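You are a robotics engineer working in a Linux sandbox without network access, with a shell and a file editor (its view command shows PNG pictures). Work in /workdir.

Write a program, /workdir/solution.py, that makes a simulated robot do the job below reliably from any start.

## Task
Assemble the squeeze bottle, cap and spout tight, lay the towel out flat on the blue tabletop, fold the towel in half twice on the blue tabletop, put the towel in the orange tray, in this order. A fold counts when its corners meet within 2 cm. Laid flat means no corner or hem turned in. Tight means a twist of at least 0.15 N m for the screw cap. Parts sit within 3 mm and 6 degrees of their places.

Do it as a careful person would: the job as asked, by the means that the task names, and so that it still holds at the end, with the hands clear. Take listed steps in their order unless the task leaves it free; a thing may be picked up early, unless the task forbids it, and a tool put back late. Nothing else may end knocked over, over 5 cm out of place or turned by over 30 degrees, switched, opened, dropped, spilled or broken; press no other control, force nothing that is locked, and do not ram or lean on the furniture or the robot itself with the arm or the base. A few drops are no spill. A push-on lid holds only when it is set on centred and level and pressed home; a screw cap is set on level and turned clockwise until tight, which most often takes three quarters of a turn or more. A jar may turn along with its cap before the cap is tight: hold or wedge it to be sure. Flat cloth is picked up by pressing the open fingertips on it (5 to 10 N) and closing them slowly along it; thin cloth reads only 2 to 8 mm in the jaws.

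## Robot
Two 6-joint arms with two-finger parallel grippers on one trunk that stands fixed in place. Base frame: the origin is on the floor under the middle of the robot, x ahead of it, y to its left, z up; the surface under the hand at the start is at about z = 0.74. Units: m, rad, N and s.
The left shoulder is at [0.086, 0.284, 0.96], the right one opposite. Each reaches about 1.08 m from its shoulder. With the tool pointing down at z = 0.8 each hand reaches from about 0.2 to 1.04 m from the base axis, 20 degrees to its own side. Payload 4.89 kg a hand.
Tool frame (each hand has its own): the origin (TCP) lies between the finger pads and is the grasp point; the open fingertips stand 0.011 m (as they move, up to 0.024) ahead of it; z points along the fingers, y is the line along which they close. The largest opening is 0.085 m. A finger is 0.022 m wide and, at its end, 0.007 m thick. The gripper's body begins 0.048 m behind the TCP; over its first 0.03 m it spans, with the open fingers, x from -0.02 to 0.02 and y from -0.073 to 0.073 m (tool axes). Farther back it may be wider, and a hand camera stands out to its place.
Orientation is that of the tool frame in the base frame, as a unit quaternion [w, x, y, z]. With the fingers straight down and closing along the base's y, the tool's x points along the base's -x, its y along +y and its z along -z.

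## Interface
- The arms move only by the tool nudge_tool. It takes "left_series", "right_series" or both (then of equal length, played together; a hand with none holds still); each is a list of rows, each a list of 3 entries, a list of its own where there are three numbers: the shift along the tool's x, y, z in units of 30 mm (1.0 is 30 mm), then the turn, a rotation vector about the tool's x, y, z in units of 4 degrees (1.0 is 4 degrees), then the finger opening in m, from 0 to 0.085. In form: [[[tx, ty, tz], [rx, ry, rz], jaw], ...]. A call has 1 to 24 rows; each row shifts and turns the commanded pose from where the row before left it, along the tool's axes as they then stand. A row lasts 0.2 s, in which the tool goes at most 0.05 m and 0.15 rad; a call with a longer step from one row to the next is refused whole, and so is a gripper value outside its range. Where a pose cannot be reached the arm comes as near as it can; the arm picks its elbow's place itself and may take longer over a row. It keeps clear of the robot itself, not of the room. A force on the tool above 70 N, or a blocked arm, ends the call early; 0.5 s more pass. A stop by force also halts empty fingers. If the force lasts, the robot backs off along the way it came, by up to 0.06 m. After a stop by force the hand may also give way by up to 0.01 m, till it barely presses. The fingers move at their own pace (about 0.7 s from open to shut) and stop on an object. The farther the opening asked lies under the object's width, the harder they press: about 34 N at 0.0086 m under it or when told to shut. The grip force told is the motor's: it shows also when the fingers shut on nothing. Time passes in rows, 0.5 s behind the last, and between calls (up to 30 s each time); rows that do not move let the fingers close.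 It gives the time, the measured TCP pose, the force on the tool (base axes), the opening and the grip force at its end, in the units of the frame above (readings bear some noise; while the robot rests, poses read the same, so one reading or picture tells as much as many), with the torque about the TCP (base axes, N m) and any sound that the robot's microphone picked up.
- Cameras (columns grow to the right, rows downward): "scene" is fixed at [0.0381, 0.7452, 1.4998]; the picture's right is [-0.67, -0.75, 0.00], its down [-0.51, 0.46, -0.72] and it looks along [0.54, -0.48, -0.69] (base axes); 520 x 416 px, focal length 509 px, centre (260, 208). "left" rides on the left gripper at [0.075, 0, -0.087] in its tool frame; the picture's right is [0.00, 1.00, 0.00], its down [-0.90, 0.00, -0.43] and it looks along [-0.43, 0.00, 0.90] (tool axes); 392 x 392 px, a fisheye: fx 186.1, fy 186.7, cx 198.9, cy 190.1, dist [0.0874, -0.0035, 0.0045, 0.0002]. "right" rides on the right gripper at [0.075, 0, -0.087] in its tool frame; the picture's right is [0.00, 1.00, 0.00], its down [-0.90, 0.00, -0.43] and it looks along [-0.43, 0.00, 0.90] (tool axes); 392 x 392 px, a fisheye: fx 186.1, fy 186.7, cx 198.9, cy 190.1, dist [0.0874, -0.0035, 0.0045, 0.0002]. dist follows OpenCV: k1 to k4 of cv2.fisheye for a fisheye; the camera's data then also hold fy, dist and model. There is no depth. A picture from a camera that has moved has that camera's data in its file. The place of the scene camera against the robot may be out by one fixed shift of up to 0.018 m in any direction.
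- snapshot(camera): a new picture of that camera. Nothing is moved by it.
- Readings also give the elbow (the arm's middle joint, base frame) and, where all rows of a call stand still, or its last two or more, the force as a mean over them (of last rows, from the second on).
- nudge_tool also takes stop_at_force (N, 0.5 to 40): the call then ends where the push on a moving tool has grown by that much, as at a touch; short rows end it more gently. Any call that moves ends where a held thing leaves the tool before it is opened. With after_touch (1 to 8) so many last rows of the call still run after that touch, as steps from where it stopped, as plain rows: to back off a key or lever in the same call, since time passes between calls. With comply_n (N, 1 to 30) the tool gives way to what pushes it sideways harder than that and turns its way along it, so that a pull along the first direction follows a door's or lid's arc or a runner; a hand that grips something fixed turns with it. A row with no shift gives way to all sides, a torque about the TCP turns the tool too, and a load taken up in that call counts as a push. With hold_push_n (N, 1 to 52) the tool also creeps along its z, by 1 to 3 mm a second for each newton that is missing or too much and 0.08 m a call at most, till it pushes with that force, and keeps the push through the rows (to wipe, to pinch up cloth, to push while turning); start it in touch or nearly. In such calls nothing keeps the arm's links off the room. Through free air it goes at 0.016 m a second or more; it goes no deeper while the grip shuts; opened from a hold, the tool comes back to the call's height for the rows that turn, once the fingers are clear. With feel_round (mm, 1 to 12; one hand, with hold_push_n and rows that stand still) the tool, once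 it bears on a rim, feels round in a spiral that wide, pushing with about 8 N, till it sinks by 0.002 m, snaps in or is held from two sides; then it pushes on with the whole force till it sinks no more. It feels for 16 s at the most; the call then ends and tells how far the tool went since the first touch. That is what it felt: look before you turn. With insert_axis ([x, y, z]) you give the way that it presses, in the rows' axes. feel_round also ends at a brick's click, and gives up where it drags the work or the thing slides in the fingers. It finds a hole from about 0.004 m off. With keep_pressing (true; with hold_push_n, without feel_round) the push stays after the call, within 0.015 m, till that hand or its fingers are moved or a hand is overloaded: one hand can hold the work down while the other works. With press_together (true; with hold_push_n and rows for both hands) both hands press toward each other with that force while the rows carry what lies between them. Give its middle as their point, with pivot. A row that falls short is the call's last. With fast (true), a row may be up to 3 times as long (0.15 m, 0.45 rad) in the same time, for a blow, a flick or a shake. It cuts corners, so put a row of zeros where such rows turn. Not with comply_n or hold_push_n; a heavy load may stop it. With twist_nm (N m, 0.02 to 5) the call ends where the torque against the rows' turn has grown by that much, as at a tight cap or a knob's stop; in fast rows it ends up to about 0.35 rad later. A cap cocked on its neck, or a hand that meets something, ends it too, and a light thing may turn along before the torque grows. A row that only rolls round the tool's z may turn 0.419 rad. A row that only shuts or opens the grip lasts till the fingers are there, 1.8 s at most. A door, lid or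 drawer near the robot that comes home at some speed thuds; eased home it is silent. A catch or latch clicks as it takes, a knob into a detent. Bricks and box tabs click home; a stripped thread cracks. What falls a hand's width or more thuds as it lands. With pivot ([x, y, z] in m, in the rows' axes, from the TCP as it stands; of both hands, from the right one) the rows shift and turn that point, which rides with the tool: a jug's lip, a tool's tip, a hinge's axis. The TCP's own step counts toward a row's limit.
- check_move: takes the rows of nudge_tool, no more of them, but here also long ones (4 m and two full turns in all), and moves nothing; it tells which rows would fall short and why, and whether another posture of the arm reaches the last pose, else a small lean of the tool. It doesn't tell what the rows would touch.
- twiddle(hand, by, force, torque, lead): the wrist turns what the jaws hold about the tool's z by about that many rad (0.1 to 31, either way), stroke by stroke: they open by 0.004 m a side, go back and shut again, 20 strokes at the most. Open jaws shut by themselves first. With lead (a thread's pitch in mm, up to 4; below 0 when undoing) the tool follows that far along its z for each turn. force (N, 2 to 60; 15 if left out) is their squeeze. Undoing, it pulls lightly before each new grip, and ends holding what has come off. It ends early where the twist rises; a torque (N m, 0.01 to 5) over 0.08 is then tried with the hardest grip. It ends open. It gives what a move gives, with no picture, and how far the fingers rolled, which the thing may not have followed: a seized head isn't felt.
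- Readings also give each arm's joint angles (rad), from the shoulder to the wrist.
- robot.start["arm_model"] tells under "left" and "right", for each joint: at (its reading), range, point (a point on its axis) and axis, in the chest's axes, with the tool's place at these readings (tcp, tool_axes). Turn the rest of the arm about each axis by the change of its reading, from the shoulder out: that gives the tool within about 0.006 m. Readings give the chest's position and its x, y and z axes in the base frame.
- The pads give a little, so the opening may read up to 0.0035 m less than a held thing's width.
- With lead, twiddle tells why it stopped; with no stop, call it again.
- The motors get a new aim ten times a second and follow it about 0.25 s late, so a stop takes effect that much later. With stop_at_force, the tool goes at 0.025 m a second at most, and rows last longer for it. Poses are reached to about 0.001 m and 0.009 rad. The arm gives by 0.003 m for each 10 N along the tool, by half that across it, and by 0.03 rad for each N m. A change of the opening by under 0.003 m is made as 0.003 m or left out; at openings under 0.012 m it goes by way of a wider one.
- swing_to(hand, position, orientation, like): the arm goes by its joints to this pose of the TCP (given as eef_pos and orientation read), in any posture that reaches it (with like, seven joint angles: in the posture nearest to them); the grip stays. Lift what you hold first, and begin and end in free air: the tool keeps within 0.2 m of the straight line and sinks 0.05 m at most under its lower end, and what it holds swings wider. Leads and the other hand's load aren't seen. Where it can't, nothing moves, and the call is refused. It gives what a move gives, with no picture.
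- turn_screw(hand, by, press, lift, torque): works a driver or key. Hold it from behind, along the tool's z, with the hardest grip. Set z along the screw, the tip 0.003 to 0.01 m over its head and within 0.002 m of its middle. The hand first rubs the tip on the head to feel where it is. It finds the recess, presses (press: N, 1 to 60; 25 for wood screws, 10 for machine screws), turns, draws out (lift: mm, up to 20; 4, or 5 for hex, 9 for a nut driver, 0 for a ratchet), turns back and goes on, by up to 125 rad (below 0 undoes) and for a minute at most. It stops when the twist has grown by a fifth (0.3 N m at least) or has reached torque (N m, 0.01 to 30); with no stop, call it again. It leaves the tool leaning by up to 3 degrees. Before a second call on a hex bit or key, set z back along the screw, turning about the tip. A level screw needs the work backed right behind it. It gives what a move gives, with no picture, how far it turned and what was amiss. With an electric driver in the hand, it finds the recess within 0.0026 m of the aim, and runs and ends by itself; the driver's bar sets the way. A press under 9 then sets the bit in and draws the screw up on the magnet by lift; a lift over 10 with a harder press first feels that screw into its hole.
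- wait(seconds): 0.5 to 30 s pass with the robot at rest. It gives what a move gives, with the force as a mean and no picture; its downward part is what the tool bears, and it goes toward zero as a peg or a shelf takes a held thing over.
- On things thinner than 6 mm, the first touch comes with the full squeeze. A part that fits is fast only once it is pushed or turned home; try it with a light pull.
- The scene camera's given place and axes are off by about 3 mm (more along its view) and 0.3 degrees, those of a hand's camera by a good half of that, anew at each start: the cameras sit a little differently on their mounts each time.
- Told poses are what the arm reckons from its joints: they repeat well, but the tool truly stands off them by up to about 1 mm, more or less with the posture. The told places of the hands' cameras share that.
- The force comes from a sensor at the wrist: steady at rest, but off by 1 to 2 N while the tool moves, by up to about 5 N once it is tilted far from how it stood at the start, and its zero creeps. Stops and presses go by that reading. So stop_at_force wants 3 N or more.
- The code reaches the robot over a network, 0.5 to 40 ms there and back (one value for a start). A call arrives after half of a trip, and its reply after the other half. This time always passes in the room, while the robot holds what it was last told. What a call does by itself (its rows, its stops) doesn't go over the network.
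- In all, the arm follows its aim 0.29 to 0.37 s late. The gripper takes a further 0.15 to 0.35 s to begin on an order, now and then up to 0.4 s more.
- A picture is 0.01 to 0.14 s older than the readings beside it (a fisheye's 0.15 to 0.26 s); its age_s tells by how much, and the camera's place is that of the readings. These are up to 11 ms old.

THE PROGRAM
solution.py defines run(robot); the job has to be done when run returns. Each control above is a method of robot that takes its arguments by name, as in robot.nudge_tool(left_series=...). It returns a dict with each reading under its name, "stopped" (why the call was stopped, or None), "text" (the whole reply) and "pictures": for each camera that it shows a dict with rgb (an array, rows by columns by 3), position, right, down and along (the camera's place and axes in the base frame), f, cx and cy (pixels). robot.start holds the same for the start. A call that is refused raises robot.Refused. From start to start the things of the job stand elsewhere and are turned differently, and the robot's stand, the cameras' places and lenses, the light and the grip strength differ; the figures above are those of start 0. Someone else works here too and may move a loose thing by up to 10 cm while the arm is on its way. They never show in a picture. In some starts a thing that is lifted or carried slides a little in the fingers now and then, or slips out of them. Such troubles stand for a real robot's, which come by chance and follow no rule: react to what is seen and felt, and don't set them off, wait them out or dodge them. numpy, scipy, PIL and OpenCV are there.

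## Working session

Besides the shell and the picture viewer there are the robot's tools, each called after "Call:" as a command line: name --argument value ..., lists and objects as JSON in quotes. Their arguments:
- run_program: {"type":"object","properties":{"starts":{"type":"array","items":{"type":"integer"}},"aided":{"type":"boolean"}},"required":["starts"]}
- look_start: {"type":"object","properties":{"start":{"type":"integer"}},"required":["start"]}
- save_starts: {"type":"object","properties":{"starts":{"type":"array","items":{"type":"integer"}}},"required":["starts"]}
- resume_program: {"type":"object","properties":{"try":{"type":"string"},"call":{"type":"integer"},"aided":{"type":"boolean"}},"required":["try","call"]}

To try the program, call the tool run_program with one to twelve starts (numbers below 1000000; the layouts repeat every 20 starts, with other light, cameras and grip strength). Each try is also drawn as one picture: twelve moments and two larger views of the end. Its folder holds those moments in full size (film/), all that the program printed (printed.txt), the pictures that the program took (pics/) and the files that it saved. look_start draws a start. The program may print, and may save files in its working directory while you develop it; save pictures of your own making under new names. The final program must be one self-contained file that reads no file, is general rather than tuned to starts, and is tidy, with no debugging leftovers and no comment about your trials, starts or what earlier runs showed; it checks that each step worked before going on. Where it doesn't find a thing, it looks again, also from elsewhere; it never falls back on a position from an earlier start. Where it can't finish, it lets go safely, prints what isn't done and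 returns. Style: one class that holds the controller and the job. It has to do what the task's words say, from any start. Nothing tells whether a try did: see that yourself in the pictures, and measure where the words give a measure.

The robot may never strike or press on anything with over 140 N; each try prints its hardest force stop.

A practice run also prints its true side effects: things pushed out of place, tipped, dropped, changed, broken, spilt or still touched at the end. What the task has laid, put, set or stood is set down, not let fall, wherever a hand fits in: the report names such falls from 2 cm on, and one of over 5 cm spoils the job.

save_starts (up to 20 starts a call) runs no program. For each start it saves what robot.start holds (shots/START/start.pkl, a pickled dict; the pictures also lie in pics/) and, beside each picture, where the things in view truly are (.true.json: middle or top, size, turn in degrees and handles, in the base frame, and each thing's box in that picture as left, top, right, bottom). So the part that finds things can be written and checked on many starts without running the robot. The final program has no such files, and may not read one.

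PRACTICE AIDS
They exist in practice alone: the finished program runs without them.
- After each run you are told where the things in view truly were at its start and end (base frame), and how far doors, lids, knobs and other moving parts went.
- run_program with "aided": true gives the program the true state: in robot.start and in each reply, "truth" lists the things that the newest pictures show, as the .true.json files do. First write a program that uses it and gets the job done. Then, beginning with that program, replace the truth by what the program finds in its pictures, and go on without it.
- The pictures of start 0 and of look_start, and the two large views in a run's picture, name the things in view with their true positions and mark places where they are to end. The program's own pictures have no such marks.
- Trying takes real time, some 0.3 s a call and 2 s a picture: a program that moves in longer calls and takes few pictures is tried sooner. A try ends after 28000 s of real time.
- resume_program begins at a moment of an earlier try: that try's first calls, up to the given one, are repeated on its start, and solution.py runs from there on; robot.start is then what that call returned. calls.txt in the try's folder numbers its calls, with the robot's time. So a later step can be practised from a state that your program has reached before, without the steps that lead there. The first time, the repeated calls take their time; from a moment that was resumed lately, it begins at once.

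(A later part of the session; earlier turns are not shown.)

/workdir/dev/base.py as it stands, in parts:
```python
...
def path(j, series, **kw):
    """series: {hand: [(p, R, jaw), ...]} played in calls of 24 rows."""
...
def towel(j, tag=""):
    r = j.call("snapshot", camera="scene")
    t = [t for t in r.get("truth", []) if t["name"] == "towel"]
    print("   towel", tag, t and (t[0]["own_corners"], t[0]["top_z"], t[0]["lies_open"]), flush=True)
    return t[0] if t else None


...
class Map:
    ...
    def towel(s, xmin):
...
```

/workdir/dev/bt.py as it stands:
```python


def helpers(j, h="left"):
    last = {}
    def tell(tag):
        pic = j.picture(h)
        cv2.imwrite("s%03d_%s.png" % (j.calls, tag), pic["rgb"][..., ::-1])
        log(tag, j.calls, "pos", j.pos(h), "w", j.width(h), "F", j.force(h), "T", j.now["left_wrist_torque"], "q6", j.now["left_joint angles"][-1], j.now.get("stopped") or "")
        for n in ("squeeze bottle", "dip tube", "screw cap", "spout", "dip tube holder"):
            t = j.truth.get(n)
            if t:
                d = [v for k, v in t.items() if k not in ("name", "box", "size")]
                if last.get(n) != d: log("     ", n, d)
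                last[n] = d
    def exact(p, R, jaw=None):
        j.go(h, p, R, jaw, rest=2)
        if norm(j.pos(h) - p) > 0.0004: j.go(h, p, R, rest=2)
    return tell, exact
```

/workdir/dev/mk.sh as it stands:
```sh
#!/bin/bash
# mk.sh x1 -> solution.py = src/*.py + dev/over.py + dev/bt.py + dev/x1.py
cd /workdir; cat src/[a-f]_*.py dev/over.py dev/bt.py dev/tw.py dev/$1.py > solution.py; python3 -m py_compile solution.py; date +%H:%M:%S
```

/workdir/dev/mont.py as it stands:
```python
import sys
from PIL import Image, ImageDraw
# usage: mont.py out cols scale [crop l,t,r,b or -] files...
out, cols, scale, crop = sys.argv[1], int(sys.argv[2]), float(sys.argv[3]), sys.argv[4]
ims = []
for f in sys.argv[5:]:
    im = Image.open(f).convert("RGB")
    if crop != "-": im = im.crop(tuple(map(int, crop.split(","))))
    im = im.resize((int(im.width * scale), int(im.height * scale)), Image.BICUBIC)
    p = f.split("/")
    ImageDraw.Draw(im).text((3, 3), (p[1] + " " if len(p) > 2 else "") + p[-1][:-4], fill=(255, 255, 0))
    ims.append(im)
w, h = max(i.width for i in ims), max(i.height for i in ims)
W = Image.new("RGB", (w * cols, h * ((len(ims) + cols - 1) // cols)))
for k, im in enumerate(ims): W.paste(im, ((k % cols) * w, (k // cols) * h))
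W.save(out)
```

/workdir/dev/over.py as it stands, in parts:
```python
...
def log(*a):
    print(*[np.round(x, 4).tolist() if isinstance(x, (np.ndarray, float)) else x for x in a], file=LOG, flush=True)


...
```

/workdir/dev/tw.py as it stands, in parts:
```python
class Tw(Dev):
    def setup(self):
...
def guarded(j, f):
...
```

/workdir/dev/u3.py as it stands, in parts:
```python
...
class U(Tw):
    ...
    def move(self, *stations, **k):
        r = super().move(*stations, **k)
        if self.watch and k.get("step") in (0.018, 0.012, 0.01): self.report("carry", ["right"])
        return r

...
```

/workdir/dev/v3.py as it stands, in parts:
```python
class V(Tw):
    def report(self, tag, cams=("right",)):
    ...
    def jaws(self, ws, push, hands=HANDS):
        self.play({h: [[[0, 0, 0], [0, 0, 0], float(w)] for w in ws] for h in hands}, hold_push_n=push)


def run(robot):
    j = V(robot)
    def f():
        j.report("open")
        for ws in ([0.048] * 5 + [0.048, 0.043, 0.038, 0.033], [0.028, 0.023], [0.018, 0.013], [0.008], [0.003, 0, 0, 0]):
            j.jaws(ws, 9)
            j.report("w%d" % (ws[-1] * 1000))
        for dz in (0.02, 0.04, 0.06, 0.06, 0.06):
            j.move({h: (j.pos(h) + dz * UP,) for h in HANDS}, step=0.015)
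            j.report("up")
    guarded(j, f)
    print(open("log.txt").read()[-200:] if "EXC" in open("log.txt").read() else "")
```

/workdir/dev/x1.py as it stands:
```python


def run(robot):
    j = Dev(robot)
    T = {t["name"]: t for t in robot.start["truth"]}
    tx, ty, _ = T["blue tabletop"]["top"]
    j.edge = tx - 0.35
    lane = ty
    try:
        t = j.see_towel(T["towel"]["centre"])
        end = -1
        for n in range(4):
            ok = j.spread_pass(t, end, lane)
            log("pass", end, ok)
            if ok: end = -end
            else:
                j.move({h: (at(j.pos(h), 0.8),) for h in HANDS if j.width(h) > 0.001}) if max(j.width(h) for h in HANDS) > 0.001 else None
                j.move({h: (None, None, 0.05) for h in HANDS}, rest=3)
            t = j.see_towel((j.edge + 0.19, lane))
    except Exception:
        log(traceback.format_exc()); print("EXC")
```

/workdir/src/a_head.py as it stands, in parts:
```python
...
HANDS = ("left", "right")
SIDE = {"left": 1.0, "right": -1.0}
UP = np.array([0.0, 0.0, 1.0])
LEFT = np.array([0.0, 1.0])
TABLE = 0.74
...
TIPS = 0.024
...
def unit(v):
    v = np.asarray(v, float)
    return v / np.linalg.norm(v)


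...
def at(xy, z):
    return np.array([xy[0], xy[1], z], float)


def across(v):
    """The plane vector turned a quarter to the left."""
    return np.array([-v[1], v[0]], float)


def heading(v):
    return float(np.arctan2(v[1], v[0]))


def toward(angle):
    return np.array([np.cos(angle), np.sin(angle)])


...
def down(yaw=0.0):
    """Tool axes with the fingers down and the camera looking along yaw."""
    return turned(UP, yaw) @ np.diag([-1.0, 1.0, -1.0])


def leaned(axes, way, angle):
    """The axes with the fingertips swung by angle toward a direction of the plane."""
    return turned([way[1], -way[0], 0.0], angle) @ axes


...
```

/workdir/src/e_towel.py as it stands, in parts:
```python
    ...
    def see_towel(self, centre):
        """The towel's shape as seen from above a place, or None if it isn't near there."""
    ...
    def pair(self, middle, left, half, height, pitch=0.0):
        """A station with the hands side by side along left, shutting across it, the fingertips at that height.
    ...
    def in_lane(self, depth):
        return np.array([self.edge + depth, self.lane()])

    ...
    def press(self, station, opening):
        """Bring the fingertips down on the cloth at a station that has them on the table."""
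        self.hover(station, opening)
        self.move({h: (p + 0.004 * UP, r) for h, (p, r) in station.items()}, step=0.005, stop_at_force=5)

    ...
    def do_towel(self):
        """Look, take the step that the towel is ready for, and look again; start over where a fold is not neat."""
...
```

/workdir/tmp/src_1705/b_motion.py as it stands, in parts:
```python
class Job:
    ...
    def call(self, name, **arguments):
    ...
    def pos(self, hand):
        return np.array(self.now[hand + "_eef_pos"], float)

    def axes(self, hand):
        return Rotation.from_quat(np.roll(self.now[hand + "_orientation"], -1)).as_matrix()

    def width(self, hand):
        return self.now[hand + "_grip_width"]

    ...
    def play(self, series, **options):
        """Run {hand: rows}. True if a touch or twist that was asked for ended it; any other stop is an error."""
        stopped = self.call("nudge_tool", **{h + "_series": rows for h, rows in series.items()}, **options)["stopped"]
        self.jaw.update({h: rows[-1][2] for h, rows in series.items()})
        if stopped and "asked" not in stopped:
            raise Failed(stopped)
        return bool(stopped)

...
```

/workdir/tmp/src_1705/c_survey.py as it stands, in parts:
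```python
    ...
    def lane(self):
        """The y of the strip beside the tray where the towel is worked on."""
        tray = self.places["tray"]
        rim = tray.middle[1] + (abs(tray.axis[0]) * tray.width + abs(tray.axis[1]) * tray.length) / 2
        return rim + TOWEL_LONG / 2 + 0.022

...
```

```bash
cd /workdir; python3 dev/mont.py tmp/a.png 4 1.5 90,150,310,340 $(ls runs/067_start412/h*.png | sed -n '1,8p;11p'); sed -n 1,30p runs/067_start412/trace.txt | cut -c1-220
```

```text
2 nudge_tool t=233.7 {'hold_push_n': 9} | l [0.6832, -0.0121, 0.7657] F[1.0, 1.3, 9.9] T[0.0, -0.13, 0.01] w0.0331 | r [0.5606, -0.0114, 0.7668] F[0.2, 0.7, 10.5] T[0.01, 0.13, 0.01] w0.0329 []
4 nudge_tool t=235.4 {'hold_push_n': 9} | l [0.6836, -0.0123, 0.7663] F[-2.2, 1.3, 10.3] T[0.02, 0.0, 0.01] w0.0233 | r [0.5607, -0.0114, 0.7678] F[0.6, 1.0, 8.6] T[0.02, 0.12, 0.02] w0.0228 []
6 nudge_tool t=237.1 {'hold_push_n': 9} | l [0.6838, -0.0119, 0.7667] F[-0.8, 1.9, 10.0] T[0.08, -0.1, 0.03] w0.0132 | r [0.5604, -0.0116, 0.7679] F[-0.9, 2.7, 8.9] T[-0.1, 0.09, -0.02] w0.0132 []
8 nudge_tool t=238.2 {'hold_push_n': 9} | l [0.6841, -0.0127, 0.7667] F[-0.4, 1.1, 8.6] T[0.02, -0.08, 0.02] w0.0084 | r [0.5601, -0.0121, 0.7675] F[0.5, 0.6, 8.5] T[-0.09, 0.07, 0.02] w0.0077 []
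10 nudge_tool t=240.6 {'hold_push_n': 9} | l [0.6836, -0.0127, 0.7666] F[-0.4, 0.0, 9.5] T[-0.05, -0.01, 0.01] w0.0036 | r [0.5605, -0.0124, 0.7675] F[-0.6, -0.6, 8.9] T[-0.06, 0.1, 0.04] w0.0043 []
12 nudge_tool t=241.7 {} | l [0.6826, -0.0123, 0.7818] F[-0.7, 0.4, -0.7] T[-0.03, -0.02, -0.01] w0.0036 | r [0.5591, -0.0122, 0.7833] F[1.1, 0.8, 0.1] T[-0.09, 0.07, 0.01] w0.0043 []
14 nudge_tool t=243.1 {} | l [0.6823, -0.0119, 0.8216] F[0.0, 0.6, -1.0] T[-0.08, 0.05, -0.01] w0.0036 | r [0.5595, -0.0123, 0.8232] F[0.5, 0.9, -0.1] T[-0.1, 0.01, 0.02] w0.0043 []
16 nudge_tool t=244.7 {} | l [0.6821, -0.0118, 0.8817] F[-0.3, 0.0, -1.1] T[0.02, -0.02, -0.01] w0.0036 | r [0.5598, -0.0121, 0.8834] F[-0.2, 0.5, -0.3] T[-0.03, -0.05, 0.02] w0.0043 []
18 nudge_tool t=246.2 {} | l [0.6823, -0.0117, 0.9413] F[-0.4, 0.1, -1.0] T[0.0, -0.05, -0.02] w0.0036 | r [0.5597, -0.012, 0.9437] F[0.2, 1.3, -0.3] T[-0.17, 0.01, 0.01] w0.0043 []
20 nudge_tool t=247.7 {} | l [0.6817, -0.0114, 1.0012] F[-0.4, -0.1, -1.1] T[0.04, -0.05, -0.01] w0.0036 | r [0.5594, -0.0121, 1.0042] F[0.3, 0.7, 0.3] T[-0.08, 0.05, 0.02] w0.0043 []
```

View /workdir/tmp/a.png

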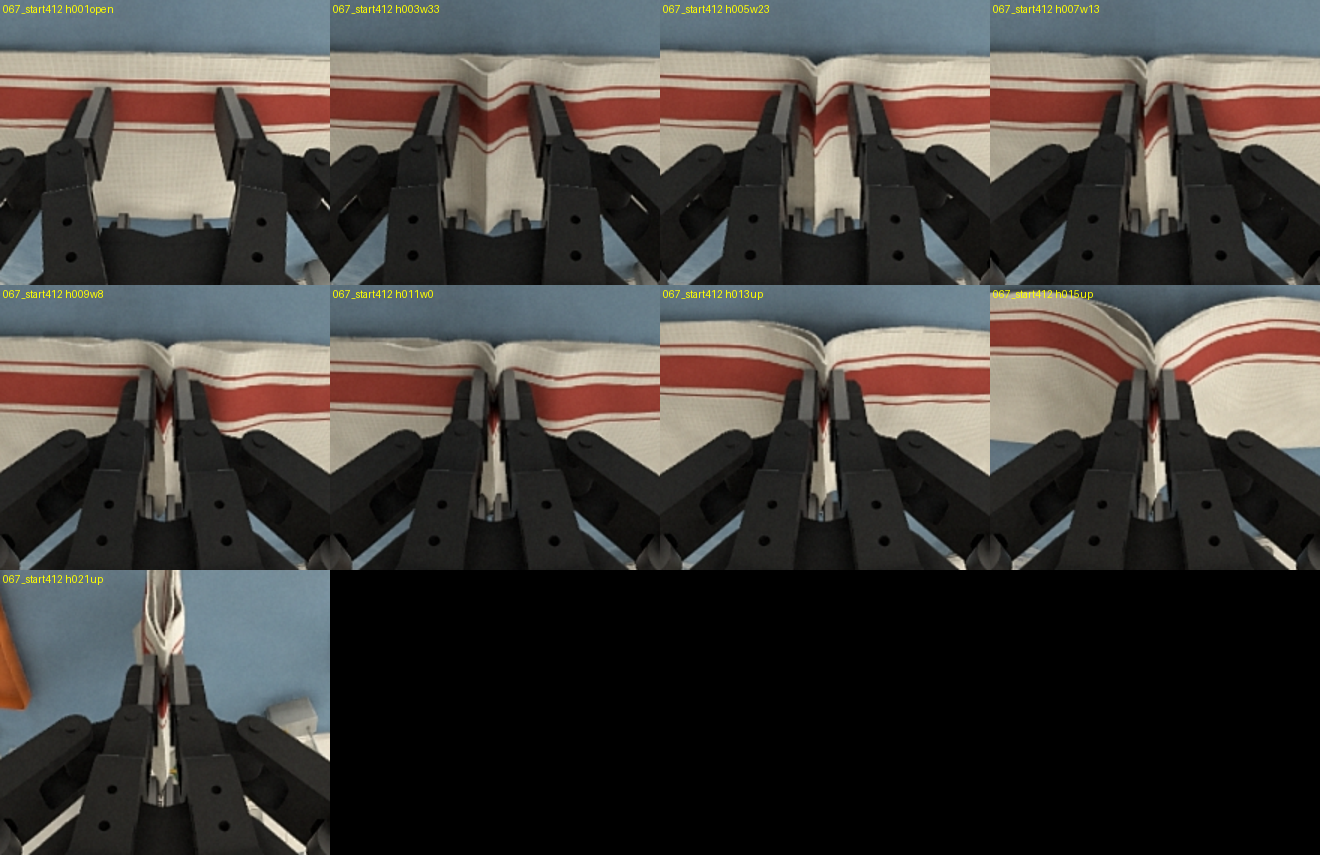

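```bash
cd /workdir; python3 - <<'E'
s=open('dev/v3.py').read()
s=s[:s.index("def run(robot)")]+'''def run(robot):
    j = V(robot)
    def f():
        j.jaws([0.048] * 5 + [*np.arange(0.048, 0.001, -0.005), 0, 0, 0], 9)
        j.report("shut", HANDS)
        for dz in (0.02, 0.04, 0.06, 0.12):
            j.move({h: (j.pos(h) + dz * UP,) for h in HANDS}, step=0.015)
            j.report("up")
    guarded(j, f)
    print(open("log.txt").read()[-200:] if "EXC" in open("log.txt").read() else "")
'''
open('dev/v3.py','w').write(s)
E
sh dev/mk.sh v3
```

```text
20:02:19
```

Call:
resume_program --try "065_start412" --call 84 --aided true

```text
start 412: the program ran to its end; ended at 247 s after 12 calls; force stops 0; side effects: wu cloth is still touched; picture: runs/068_start412/film.png
truly, at the start (base frame, m): squeeze bottle middle [0.69, 0.318, 0.804], turned -126.0 degrees; dip tube middle [0.871, 0.258, 0.806], turned -72.0 degrees; screw cap middle [0.824, 0.367, 0.752], turned -108.0 degrees; spout middle [0.884, 0.205, 0.806], turned -72.0 degrees; towel middle [0.685, 0.089, 0.757], its own corners [[0.644, 0.021, 0.741], [0.694, -0.031, 0.743], [0.704, 0.226, 0.741], [0.571, 0.205, 0.741]], 30% lying open; blue tabletop top [0.82, 0.0, 0.74], turned 90.0 degrees; tray top [0.71, -0.365, 0.744], turned -90.0 degrees; dip tube holder middle [0.879, 0.235, 0.765], turned -72.0 degrees
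truly, at the end (base frame, m): squeeze bottle middle [0.69, 0.318, 0.804], turned -126.0 degrees; dip tube middle [0.871, 0.258, 0.806], turned -72.0 degrees; screw cap middle [0.824, 0.367, 0.752], turned -108.0 degrees; spout middle [0.884, 0.205, 0.806], turned -72.0 degrees; towel middle [0.606, -0.013, 0.885], its own corners [[0.504, -0.009, 0.825], [0.539, -0.008, 0.776], [0.535, -0.003, 0.774], [0.539, -0.002, 0.782]], 7% lying open; blue tabletop top [0.82, 0.0, 0.74], turned 90.0 degrees; tray top [0.71, -0.365, 0.744], turned -90.0 degrees; dip tube holder middle [0.879, 0.235, 0.765], turned -72.0 degrees; orange tray middle [0.71, -0.365, 0.757], turned -90.0 degrees
shut [182 -97 -1] [195 -84 -2] [-201 -78 -2] [-195 -76 0] 0.0036 0.0053
up [181 -97 -17] [195 -84 -18] [-201 -75 -18] [-195 -73 -15] 0.0036 0.0053
up [159 -103 -57] [173 -90 -57] [-185 -79 -57] [-179 -76 -54] 0.0036 0.0053
up [95 -117 -118] [112 -101 -118] [-134 -85 -118] [-129 -82 -115] 0.0036 0.0053
up [-1 -116 -155] [-3 -81 -203] [-10 -85 -205] [-11 -81 -197] 0.0036 0.0053
```

```bash
cd /workdir; python3 dev/mont.py tmp/a.png 3 1.6 60,90,340,340 $(ls runs/068_start412/h*.png)
```

```text
(no output)
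```

View /workdir/tmp/a.png

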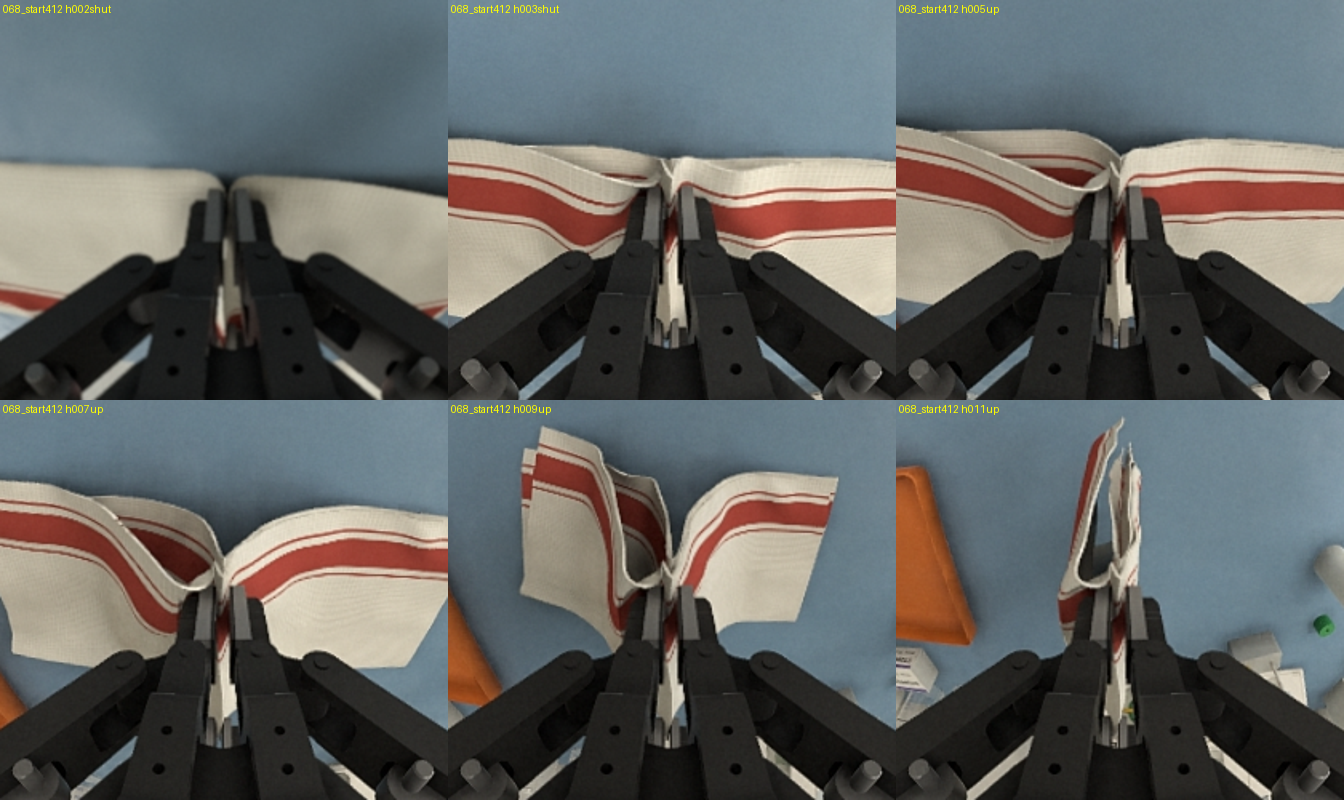

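```bash
cd /workdir; python3 - <<'E'
s=open('dev/v3.py').read()
s=s[:s.index("def run(robot)")]+'''def run(robot):
    j = V(robot)
    def f():
        j.jaws([0.048] * 5 + [*np.arange(0.048, 0.007, -0.005)], 9)
        j.report("w8")
        j.jaws([0.003], 9)
        j.report("w3")
        j.jaws([0, 0, 0], 9)
        j.report("w0")
    guarded(j, f)
    print(open("log.txt").read()[-200:] if "EXC" in open("log.txt").read() else "")
'''
open('dev/v3.py','w').write(s)
E
sh dev/mk.sh v3
```

```text
20:04:24
```

Call:
resume_program --try "065_start412" --call 84 --aided true

```text
start 412: the program ran to its end; ended at 243 s after 7 calls; force stops 0; side effects: wu cloth is still touched; picture: runs/069_start412/film.png
truly, at the start (base frame, m): squeeze bottle middle [0.69, 0.318, 0.804], turned -126.0 degrees; dip tube middle [0.871, 0.258, 0.806], turned -72.0 degrees; screw cap middle [0.824, 0.367, 0.752], turned -108.0 degrees; spout middle [0.884, 0.205, 0.806], turned -72.0 degrees; towel middle [0.685, 0.089, 0.757], its own corners [[0.644, 0.021, 0.741], [0.694, -0.031, 0.743], [0.704, 0.226, 0.741], [0.571, 0.205, 0.741]], 30% lying open; blue tabletop top [0.82, 0.0, 0.74], turned 90.0 degrees; tray top [0.71, -0.365, 0.744], turned -90.0 degrees; dip tube holder middle [0.879, 0.235, 0.765], turned -72.0 degrees
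truly, at the end (base frame, m): squeeze bottle middle [0.69, 0.318, 0.804], turned -126.0 degrees; dip tube middle [0.871, 0.258, 0.806], turned -72.0 degrees; screw cap middle [0.824, 0.367, 0.752], turned -108.0 degrees; spout middle [0.884, 0.205, 0.806], turned -72.0 degrees; towel middle [0.614, -0.011, 0.743], its own corners [[0.525, -0.195, 0.742], [0.538, -0.208, 0.741], [0.544, 0.189, 0.741], [0.547, 0.183, 0.744]], 47% lying open; blue tabletop top [0.82, 0.0, 0.74], turned 90.0 degrees; tray top [0.71, -0.365, 0.744], turned -90.0 degrees; dip tube holder middle [0.879, 0.235, 0.765], turned -72.0 degrees; orange tray middle [0.71, -0.365, 0.757], turned -90.0 degrees; washed small beaker middle [1.09, -0.1, 0.776], turned -110.0 degrees; squeeze bottle leaflet middle [1.06, 0.18, 0.873], turned -90.0 degrees; washed small beaker middle [1.078, -0.17, 0.776], turned -99.0 degrees
w8 [182 -97 -2] [196 -84 -2] [-200 -78 -2] [-195 -75 0] 0.0096 0.0053
w3 [183 -96 -2] [196 -82 -2] [-200 -79 -2] [-194 -76 0] 0.0043 0.0053
w0 [183 -96 -1] [196 -83 -2] [-200 -78 -2] [-194 -75 0] 0.0036 0.0053
```

```bash
cd /workdir; python3 dev/mont.py tmp/a.png 3 2.2 110,150,290,300 $(ls runs/069_start412/h*.png); cut -c1-220 runs/069_start412/trace.txt
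```

```text
1 nudge_tool t=234.5 {'hold_push_n': 9} | l [0.6836, -0.0124, 0.7668] F[-1.8, 1.5, 9.8] T[0.03, -0.03, 0.0] w0.0096 | r [0.5608, -0.012, 0.7678] F[2.5, -0.9, 8.7] T[-0.08, 0.14, 0.02] w0.0053 []
3 nudge_tool t=236.6 {'hold_push_n': 9} | l [0.6834, -0.0127, 0.7668] F[-0.6, -0.3, 9.3] T[-0.04, -0.07, 0.0] w0.0043 | r [0.5608, -0.0119, 0.7678] F[2.3, -0.6, 9.2] T[-0.14, 0.12, 0.01] w0.0053 []
5 nudge_tool t=242.7 {'hold_push_n': 9} | l [0.6832, -0.0126, 0.7667] F[-0.5, -0.8, 9.6] T[-0.04, -0.09, 0.0] w0.0036 | r [0.5605, -0.012, 0.7678] F[3.5, 1.0, 8.7] T[-0.08, 0.09, 0.0] w0.0053 []
```

View /workdir/tmp/a.png

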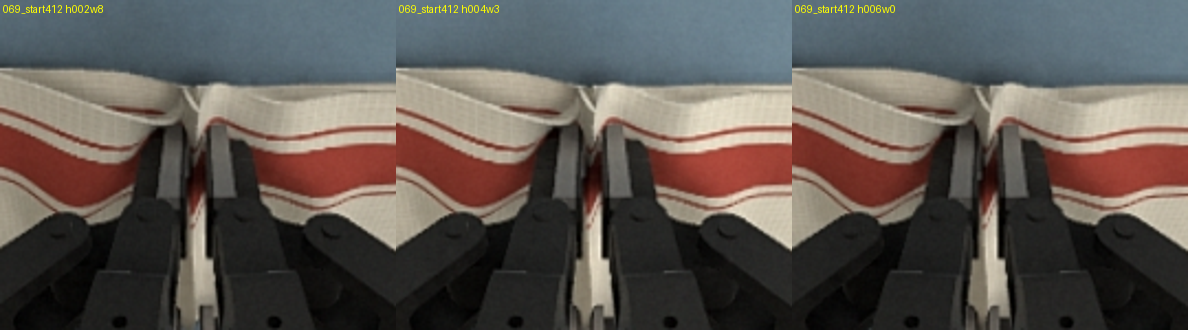

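```bash
cd /workdir; cat > dev/v4.py <<'E'


import os
RUN = int(os.path.basename(os.getcwd()).split("_")[0])
START = int(os.path.basename(os.getcwd()).split("start")[1])


class Stop(Exception):
    pass


class V(Tw):
    cap = 330

    def find_towel(self, expected):
        t = super().find_towel(expected)
        if self.now["time"] - self.robot.start["time"] > self.cap: raise Stop("cap")
        return t

    def iron(self, towel):
        self.ironed = True
        self.cap = self.now["time"] + 75

    def corners(self, cam, tag=None):
        pic = self.call("snapshot", camera=cam)["pictures"][cam]
        if tag: cv2.imwrite("h%03d%s.png" % (self.calls, tag), pic["rgb"][..., ::-1])
        return np.array(self.truth["towel"]["own_corners"])

    def jaws(self, ws, push, hands=HANDS):
        self.play({h: [[[0, 0, 0], [0, 0, 0], float(w)] for w in ws] for h in hands}, **({"hold_push_n": push} if push else {}))

    def close(self, variant, st):
        down_to = lambda a, b: list(np.arange(a, b - 0.0005, -0.005))
        o = 0.059 if variant.startswith("wide") else 0.048
        self.press(st, o)
        if variant == "base":
            self.jaws([o] * 5 + down_to(o, 0.003) + [0, 0, 0], 9)
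        elif variant in ("ease", "wideease"):
            self.jaws([o] * 5 + down_to(o, 0.028), 9)
            self.jaws([self.jaw["left"]] * 3 + down_to(0.023, 0.008) + [0, 0], 2)
        elif variant in ("lift", "widelift"):
            self.jaws([o] * 5 + down_to(o, 0.023), 9)
            self.move({h: (self.pos(h) + 0.005 * UP,) for h in HANDS}, within=1)
            self.jaws(down_to(0.018, 0.008) + [0, 0], 0)
        elif variant == "slow":
            self.jaws([o] * 5 + down_to(o, 0.033), 9)
            self.jaws(list(np.repeat(down_to(0.028, 0.008), 4)) + [0, 0], 9)

    def fold_across(self, towel):
        half, sense = 0.059, 1 if self.lane() < 0.01 else -1
        cam = "right" if sense == 1 else "left"
        middle = np.mean(list(towel.corners.values()), axis=0) + 0.004 * towel.far
        line = toward(np.pi / 2 + heading(towel.far) - sense * np.pi / 2)
        self.move(self.pair(middle, LEFT, 0.2, 0.15), self.pair(middle, line, 0.1, 0.12))
        rng = np.random.default_rng(RUN + START)
        c0 = self.corners(cam)
        top = np.argsort(-c0[:, 2] - 0 * c0[:, 1])
        for k, (dy, variant) in enumerate(zip((0.0, 0.058, -0.058, 0.116, -0.116), self.variants)):
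            hem = c0[:, :2].mean(0)
            ends = (c0[:, :2] - hem) @ towel.left
            spot = middle + towel.left * ((hem - middle) @ towel.left + rng.uniform(-0.002, 0.002)
                                          + (0 if not dy else np.sign(dy) * (abs(ends[ends * dy > 0].mean()) - 0.2165) + dy))
            self.close(variant, self.pair(spot, line, half, 0.0))
            order = np.argsort(ends + 0 * c0[:, 2])
            order = [*sorted(order[:2]), *sorted(order[2:])[::-1]]
            take = lambda c: (((c - c0)[:, :2] @ towel.left) * -np.sign(ends) * 1000)[order].round().astype(int).tolist()
            c1 = self.corners(cam, variant)
            w = [self.width(h) for h in HANDS]
            self.move(self.pair(spot, line, half, 0.05), step=0.015, rest=1)
            c2 = self.corners(cam, variant + "up")
            text = "%s %s %s %s up %s %s" % (variant, dy, take(c1), w, take(c2), [self.width(h) for h in HANDS])
            self.move(self.pair(spot, line, half, 0.008), step=0.015)
            self.jaws([0, 0, *np.arange(0.015, 0.08, 0.008), 0.08, 0.08], 4)
            self.move(self.pair(spot, line, half + 0.003, 0.04))
            c3 = self.corners(cam)
            log("T", text, "back", take(c3))
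            c0 = c3
            if abs(np.subtract(*np.array(take(c1))[[0, 1]])) > 9 or abs(np.subtract(*np.array(take(c1))[[2, 3]])) > 9:
                break
        raise Stop("done")


def run(robot):
    j = V(robot); j.setup()
    j.variants = VARIANTS[START % len(VARIANTS):] + VARIANTS * 5 if robot.start["time"] < 1 else VARIANTS
    def f():
        if robot.start["time"] > 1:
            j.fold_across(j.see_towel(j.in_lane(0.18)))
        j.do_towel()
    guarded(j, f)
    if robot.start["time"] > 1: print("".join(l for l in open("log.txt") if l.startswith(("T", "EXC"))))


VARIANTS = ["ease", "lift", "wideease", "widelift", "ease"]
E
sh dev/mk.sh v4
```

```text
20:07:12
```

Call:
resume_program --try "065_start412" --call 80 --aided true

```text
start 412: the program ran to its end; ended at 328 s after 52 calls; force stops 0; side effects: none; picture: runs/070_start412/film.png
truly, at the start (base frame, m): squeeze bottle middle [0.69, 0.318, 0.804], turned -126.0 degrees; dip tube middle [0.871, 0.258, 0.806], turned -72.0 degrees; screw cap middle [0.824, 0.367, 0.752], turned -108.0 degrees; spout middle [0.884, 0.205, 0.806], turned -72.0 degrees; towel middle [0.685, 0.089, 0.757], its own corners [[0.644, 0.021, 0.741], [0.694, -0.031, 0.743], [0.704, 0.226, 0.741], [0.571, 0.205, 0.741]], 30% lying open; blue tabletop top [0.82, 0.0, 0.74], turned 90.0 degrees; tray top [0.71, -0.365, 0.744], turned -90.0 degrees; dip tube holder middle [0.879, 0.235, 0.765], turned -72.0 degrees
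truly, at the end (base frame, m): squeeze bottle middle [0.69, 0.318, 0.804], turned -126.0 degrees; dip tube middle [0.871, 0.258, 0.806], turned -72.0 degrees; screw cap middle [0.824, 0.367, 0.752], turned -108.0 degrees; spout middle [0.884, 0.205, 0.806], turned -72.0 degrees; towel middle [0.61, -0.011, 0.747], its own corners [[0.498, -0.149, 0.741], [0.514, -0.167, 0.741], [0.539, 0.139, 0.741], [0.54, 0.134, 0.744]], 39% lying open; blue tabletop top [0.82, 0.0, 0.74], turned 90.0 degrees; tray top [0.71, -0.365, 0.744], turned -90.0 degrees; dip tube holder middle [0.879, 0.235, 0.765], turned -72.0 degrees; squeeze bottle leaflet middle [1.06, 0.18, 0.873], turned -90.0 degrees; orange tray middle [0.71, -0.365, 0.757], turned -90.0 degrees; washed small beaker middle [1.09, -0.1, 0.776], turned -110.0 degrees
T ease 0.0 [38, 19, 17, 17] [0.0036, 0.0043] up [55, 35, 29, 29] [0.0036, 0.0043] back [64, 43, 17, 17]
T lift 0.058 [12, 11, 5, -1] [0.0024, 0.0024] up [12, 11, 17, 9] [0.0024, 0.0024] back [11, 10, 20, 11]
T wideease -0.058 [9, 8, 17, 17] [0.006, 0.0036] up [8, 8, 20, 20] [0.006, 0.0036] back [7, 8, 11, 11]
T widelift 0.116 [0, 0, 29, 28] [0.0077, 0.0065] up [1, 0, 54, 54] [0.0048, 0.006] back [1, 0, 18, 28]
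EXC <run_path>.Stop: done ['guarded:1715', 'f:1816', 'fold_across:1808']
```

```bash
cd /workdir; python3 dev/mont.py tmp/a.png 4 1.6 100,130,300,300 $(ls runs/070_start412/h*.png); cut -c1-220 runs/070_start412/trace.txt | head -16; ls -l --time-style=full-iso runs/070_start412/ | awk '{print $7, $9}' | sort | head -20
```

```text
1 nudge_tool t=220.6 {} | l [0.3992, 0.5199, 1.0401] F[-0.1, 0.1, -0.2] T[0.0, -0.04, 0.01] w0.0852 | r [0.7154, -0.0134, 1.0201] F[0.2, 0.2, 0.2] T[-0.05, 0.02, 0.01] w0.0847 []
3 nudge_tool t=226.4 {} | l [0.6921, 0.044, 0.8924] F[-0.2, 0.2, -0.5] T[-0.03, -0.03, 0.01] w0.0852 | r [0.5489, -0.0682, 0.8912] F[0.3, 0.7, 0.7] T[-0.1, 0.02, 0.02] w0.0847 []
4 nudge_tool t=227.8 {} | l [0.7223, -0.013, 0.8839] F[0.2, 0.6, -0.6] T[-0.1, 0.01, 0.0] w0.0852 | r [0.5199, -0.0137, 0.8835] F[0.2, 0.3, -0.2] T[-0.05, 0.03, 0.01] w0.0847 []
6 nudge_tool t=229.8 {} | l [0.6836, -0.0124, 0.789] F[-0.2, 0.2, -0.6] T[-0.04, -0.02, 0.01] w0.0480 | r [0.5583, -0.0123, 0.7892] F[0.5, 0.7, 0.0] T[-0.1, 0.07, 0.03] w0.0480 []
7 nudge_tool t=231.5 {'stop_at_force': 5} | l [0.6835, -0.0124, 0.7674] F[-0.3, -0.1, -0.8] T[0.01, -0.05, 0.01] w0.0480 | r [0.5586, -0.0131, 0.7674] F[0.2, 0.9, 0.5] T[-0.14, 0.03, 0.0] w0.0480 []
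8 nudge_tool t=234.6 {'hold_push_n': 9} | l [0.6833, -0.0133, 0.766] F[0.1, 0.5, 10.1] T[-0.1, -0.01, 0.01] w0.0281 | r [0.5601, -0.0116, 0.7671] F[1.9, 1.8, 10.5] T[0.07, 0.13, -0.01] w0.0283 []
9 nudge_tool t=238.5 {'hold_push_n': 2} | l [0.6825, -0.0126, 0.7669] F[-0.4, 0.0, 2.3] T[0.02, -0.03, 0.0] w0.0036 | r [0.5591, -0.0127, 0.7686] F[0.7, 1.0, 2.8] T[-0.15, 0.01, 0.03] w0.0043 []
11 nudge_tool t=240.2 {} | l [0.6839, -0.0122, 0.8132] F[-2.5, 0.0, -0.9] T[-0.04, 0.03, 0.0] w0.0036 | r [0.5584, -0.0127, 0.8133] F[2.6, 0.9, 0.3] T[-0.13, -0.02, 0.01] w0.0043 []
13 nudge_tool t=241.5 {} | l [0.6833, -0.0125, 0.7715] F[-1.8, 0.8, 0.2] T[-0.13, 0.06, 0.03] w0.0036 | r [0.5585, -0.0133, 0.7723] F[1.9, 0.2, 0.8] T[-0.07, -0.05, 0.04] w0.0043 []
14 nudge_tool t=245.2 {'hold_push_n': 4} | l [0.682, -0.0129, 0.7556] F[-0.8, -0.1, 5.1] T[0.01, 0.01, 0.01] w0.0797 | r [0.5602, -0.0127, 0.758] F[0.4, 0.5, 2.3] T[-0.17, 0.08, 0.01] w0.0792 []
15 nudge_tool t=246.3 {} | l [0.6847, -0.0125, 0.8006] F[-0.1, 0.0, -0.9] T[0.0, -0.01, -0.01] w0.0792 | r [0.5558, -0.0127, 0.8026] F[0.4, 0.3, 0.0] T[-0.05, 0.05, 0.0] w0.0792 []
17 nudge_tool t=248.0 {} | l [0.6838, 0.0264, 0.7888] F[-0.3, 0.0, -0.5] T[-0.01, -0.05, 0.0] w0.0485 | r [0.558, 0.0266, 0.7889] F[0.6, 0.4, 0.6] T[-0.07, 0.09, 0.02] w0.0480 []
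18 nudge_tool t=249.7 {'stop_at_force': 5} | l [0.684, 0.0263, 0.7677] F[0.4, 0.1, 0.1] T[-0.04, 0.03, 0.0] w0.0485 | r [0.5583, 0.0267, 0.7682] F[-0.6, 0.3, -0.3] T[-0.06, -0.09, 0.04] w0.0480 []
19 nudge_tool t=253.8 {'hold_push_n': 9} | l [0.6837, 0.0265, 0.7665] F[0.3, 1.6, 10.1] T[0.2, -0.12, 0.0] w0.0235 | r [0.5605, 0.0265, 0.7674] F[0.4, -2.1, 9.6] T[-0.22, 0.06, 0.03] w0.0233 []
20 nudge_tool t=254.7 {} | l [0.6823, 0.0265, 0.7671] F[0.1, 0.1, 0.1] T[-0.01, -0.01, -0.01] w0.0233 | r [0.5597, 0.0267, 0.7684] F[0.5, 0.7, 2.0] T[-0.13, 0.05, 0.0] w0.0228 []
21 nudge_tool t=271.2 {} | l [0.6826, 0.0258, 0.7686] F[-0.8, -0.3, 2.9] T[0.0, -0.02, -0.01] w0.0024 | r [0.5597, 0.0265, 0.7689] F[0.4, 0.8, 1.3] T[-0.11, 0.05, 0.01] w0.0024 []
 
00:00:00.000000000 calls.txt
00:00:00.000000000 film.png
20:07:39.908416137 solution.py
20:15:35.479900201 p002.pkl
20:15:35.693946224 m002.png
20:16:16.501947716 h010ease.png
20:16:24.358019657 h012easeup.png
20:17:52.670673734 h022lift.png
20:17:59.669951486 h024liftup.png
20:19:13.142245227 h033wideease.png
20:19:21.429954475 h035wideeaseup.png
20:20:29.229956953 h045widelift.png
20:20:43.457957473 h047wideliftup.png
20:21:10.976817924 trace.txt
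20:21:11.761958507 log.txt
20:21:12.382132730 pics
20:21:12.385958530 printed.txt
20:21:33.037959285 film
```

View /workdir/tmp/a.png

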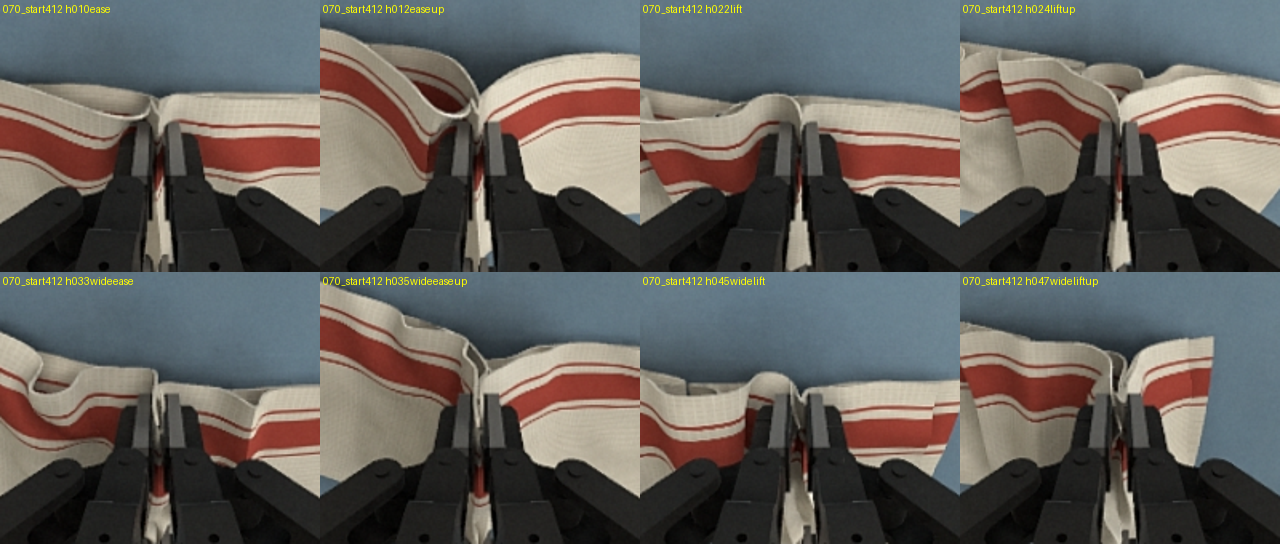

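```bash
cd /workdir; cat > dev/v5.py <<'E'


import os
RUN = int(os.path.basename(os.getcwd()).split("_")[0])


class V(Tw):
    def corners(self, cam, tag=None):
        pic = self.call("snapshot", camera=cam)["pictures"][cam]
        if tag: cv2.imwrite("h%03d%s.png" % (self.calls, tag), pic["rgb"][..., ::-1])
        return np.array(self.truth["towel"]["own_corners"])

    def jaws(self, ws, push, hands=HANDS):
        self.play({h: [[[0, 0, 0], [0, 0, 0], float(w)] for w in ws] for h in hands}, **({"hold_push_n": push} if push else {}))

    def test(self, o=0.048, leans=(0.14, 0.14), dx=(0, 0), dy=0.0, pre=0, push=9, rep=1):
        tips = {h: self.pos(h) + TIPS * self.axes(h)[:, 2] for h in HANDS}
        line = unit((tips["left"] - tips["right"])[:2])
        yaw = heading(-across(line))
        st = {}
        for h, lean, d in zip(HANDS, leans, dx):
            r = leaned(down(yaw - SIDE[h] * np.pi / 2), -SIDE[h] * line, lean)
            st[h] = (at(tips[h][:2] + d * line + dy * across(line), TABLE + 0.011 * np.sin(lean) - 0.0015) - TIPS * r[:, 2], r)
        c0 = self.corners("right")
        self.move({h: (self.pos(h) + 0.008 * UP,) for h in HANDS}, {h: (p + 0.012 * UP, r, o) for h, (p, r) in st.items()}, rest=1, within=0.002)
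        self.move({h: (p + 0.004 * UP, r) for h, (p, r) in st.items()}, step=0.005, stop_at_force=5)
        if pre:
            self.jaws([o] * 4, pre)
        self.jaws([o] * 5 + list(np.repeat(np.arange(o, 0.004, -0.005), rep)) + [0, 0], push)
        take = lambda c: (np.abs(c - c0)[:, 1] * 1000).round().astype(int).tolist()
        c1 = self.corners("right", "shut")
        self.corners("left", "crease")
        w = [self.width(h) for h in HANDS]
        self.move({h: (self.pos(h) + 0.06 * UP,) for h in HANDS}, step=0.02, within=1)
        c2 = self.corners("right", "up")
        print(take(c1), w, "up", take(c2), [self.width(h) for h in HANDS])


def run(robot):
    j = V(robot)
    v = VARIANTS[RUN - FIRST]
    print(v)
    guarded(j, lambda: j.test(**v))
    print("".join(l for l in open("log.txt") if l.startswith("EXC")))


FIRST = 71
VARIANTS = [dict(leans=(0.28, 0.0)), dict(pre=3), dict(leans=(0.28, 0.0), dy=0.0015), dict(dx=(0, 0.006), leans=(0.15, 0.15))]
E
sh dev/mk.sh v5
```

```text
20:22:49
```

Call:
resume_program --try "065_start412" --call 84 --aided true

```text
start 412: the program ran to its end; ended at 234 s after 3 calls; force stops 0; side effects: none; picture: runs/071_start412/film.png
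truly, at the start (base frame, m): squeeze bottle middle [0.69, 0.318, 0.804], turned -126.0 degrees; dip tube middle [0.871, 0.258, 0.806], turned -72.0 degrees; screw cap middle [0.824, 0.367, 0.752], turned -108.0 degrees; spout middle [0.884, 0.205, 0.806], turned -72.0 degrees; towel middle [0.685, 0.089, 0.757], its own corners [[0.644, 0.021, 0.741], [0.694, -0.031, 0.743], [0.704, 0.226, 0.741], [0.571, 0.205, 0.741]], 30% lying open; blue tabletop top [0.82, 0.0, 0.74], turned 90.0 degrees; tray top [0.71, -0.365, 0.744], turned -90.0 degrees; dip tube holder middle [0.879, 0.235, 0.765], turned -72.0 degrees
truly, at the end (base frame, m): squeeze bottle middle [0.69, 0.318, 0.804], turned -126.0 degrees; dip tube middle [0.871, 0.258, 0.806], turned -72.0 degrees; screw cap middle [0.824, 0.367, 0.752], turned -108.0 degrees; spout middle [0.884, 0.205, 0.806], turned -72.0 degrees; towel middle [0.614, -0.014, 0.742], its own corners [[0.54, -0.232, 0.742], [0.54, -0.228, 0.741], [0.539, 0.206, 0.741], [0.542, 0.2, 0.744]], 52% lying open; blue tabletop top [0.82, 0.0, 0.74], turned 90.0 degrees; tray top [0.71, -0.365, 0.744], turned -90.0 degrees; dip tube holder middle [0.879, 0.235, 0.765], turned -72.0 degrees; orange tray middle [0.71, -0.365, 0.757], turned -90.0 degrees; washed small beaker middle [1.09, -0.1, 0.776], turned -110.0 degrees; squeeze bottle leaflet middle [1.06, 0.18, 0.873], turned -90.0 degrees; washed small beaker middle [1.078, -0.17, 0.776], turned -99.0 degrees
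{'leans': (0.28, 0.0)}
EXC RuntimeError: stopped in row 16 (left hand): the arm was blocked (arm near the other arm); the commanded pose is now the measured one ['guarded:1715', '<lambda>:1771', 'test:1753', 'move:635', 'play:622']
```

```bash
cd /workdir; sed -i 's/^FIRST = 71/FIRST = 72/; s/leans=(0.28, 0.0)/leans=(0.38, 0.0)/g' dev/v5.py; sh dev/mk.sh v5
```

```text
20:23:40
```

Call:
resume_program --try "065_start412" --call 84 --aided true

```text
start 412: the program ran to its end; ended at 234 s after 4 calls; force stops 0; side effects: none; picture: runs/072_start412/film.png
truly, at the start (base frame, m): squeeze bottle middle [0.69, 0.318, 0.804], turned -126.0 degrees; dip tube middle [0.871, 0.258, 0.806], turned -72.0 degrees; screw cap middle [0.824, 0.367, 0.752], turned -108.0 degrees; spout middle [0.884, 0.205, 0.806], turned -72.0 degrees; towel middle [0.685, 0.089, 0.757], its own corners [[0.644, 0.021, 0.741], [0.694, -0.031, 0.743], [0.704, 0.226, 0.741], [0.571, 0.205, 0.741]], 30% lying open; blue tabletop top [0.82, 0.0, 0.74], turned 90.0 degrees; tray top [0.71, -0.365, 0.744], turned -90.0 degrees; dip tube holder middle [0.879, 0.235, 0.765], turned -72.0 degrees
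truly, at the end (base frame, m): squeeze bottle middle [0.69, 0.318, 0.804], turned -126.0 degrees; dip tube middle [0.871, 0.258, 0.806], turned -72.0 degrees; screw cap middle [0.824, 0.367, 0.752], turned -108.0 degrees; spout middle [0.884, 0.205, 0.806], turned -72.0 degrees; towel middle [0.614, -0.014, 0.742], its own corners [[0.54, -0.232, 0.742], [0.54, -0.228, 0.741], [0.539, 0.206, 0.741], [0.542, 0.2, 0.744]], 52% lying open; blue tabletop top [0.82, 0.0, 0.74], turned 90.0 degrees; tray top [0.71, -0.365, 0.744], turned -90.0 degrees; dip tube holder middle [0.879, 0.235, 0.765], turned -72.0 degrees; orange tray middle [0.71, -0.365, 0.757], turned -90.0 degrees; washed small beaker middle [1.09, -0.1, 0.776], turned -110.0 degrees; squeeze bottle leaflet middle [1.06, 0.18, 0.873], turned -90.0 degrees; washed small beaker middle [1.078, -0.17, 0.776], turned -99.0 degrees
{'leans': (0.38, 0.0)}
EXC RuntimeError: a pose is out of reach ['guarded:1715', '<lambda>:1771', 'test:1753', 'move:640']
```

Call:
resume_program --try "065_start412" --call 84 --aided true

```text
start 412: the program ran to its end; ended at 237 s after 5 calls; force stops 0; side effects: none; picture: runs/073_start412/film.png
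truly, at the start (base frame, m): squeeze bottle middle [0.69, 0.318, 0.804], turned -126.0 degrees; dip tube middle [0.871, 0.258, 0.806], turned -72.0 degrees; screw cap middle [0.824, 0.367, 0.752], turned -108.0 degrees; spout middle [0.884, 0.205, 0.806], turned -72.0 degrees; towel middle [0.685, 0.089, 0.757], its own corners [[0.644, 0.021, 0.741], [0.694, -0.031, 0.743], [0.704, 0.226, 0.741], [0.571, 0.205, 0.741]], 30% lying open; blue tabletop top [0.82, 0.0, 0.74], turned 90.0 degrees; tray top [0.71, -0.365, 0.744], turned -90.0 degrees; dip tube holder middle [0.879, 0.235, 0.765], turned -72.0 degrees
truly, at the end (base frame, m): squeeze bottle middle [0.69, 0.318, 0.804], turned -126.0 degrees; dip tube middle [0.871, 0.258, 0.806], turned -72.0 degrees; screw cap middle [0.824, 0.367, 0.752], turned -108.0 degrees; spout middle [0.884, 0.205, 0.806], turned -72.0 degrees; towel middle [0.614, -0.014, 0.742], its own corners [[0.54, -0.232, 0.742], [0.54, -0.228, 0.741], [0.539, 0.206, 0.741], [0.542, 0.2, 0.744]], 52% lying open; blue tabletop top [0.82, 0.0, 0.74], turned 90.0 degrees; tray top [0.71, -0.365, 0.744], turned -90.0 degrees; dip tube holder middle [0.879, 0.235, 0.765], turned -72.0 degrees; orange tray middle [0.71, -0.365, 0.757], turned -90.0 degrees; washed small beaker middle [1.09, -0.1, 0.776], turned -110.0 degrees; squeeze bottle leaflet middle [1.06, 0.18, 0.873], turned -90.0 degrees; washed small beaker middle [1.078, -0.17, 0.776], turned -99.0 degrees
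{'pre': 3}
EXC RuntimeError: row 1 steps farther than a row can; nothing moved ['guarded:1715', '<lambda>:1771', 'test:1753', 'move:635', 'play:619', 'call:1586', 'call:567']
```

```bash
cd /workdir; sed -i 's/^FIRST = 72/FIRST = 74/; s/leans=(0.38, 0.0)/leans=(0.29, 0.0)/g; s/yaw = heading(-across(line))$/yaw = np.clip(heading(-across(line)), -1.55, 1.55)/' dev/v5.py; sh dev/mk.sh v5
```

```text
20:25:07
```

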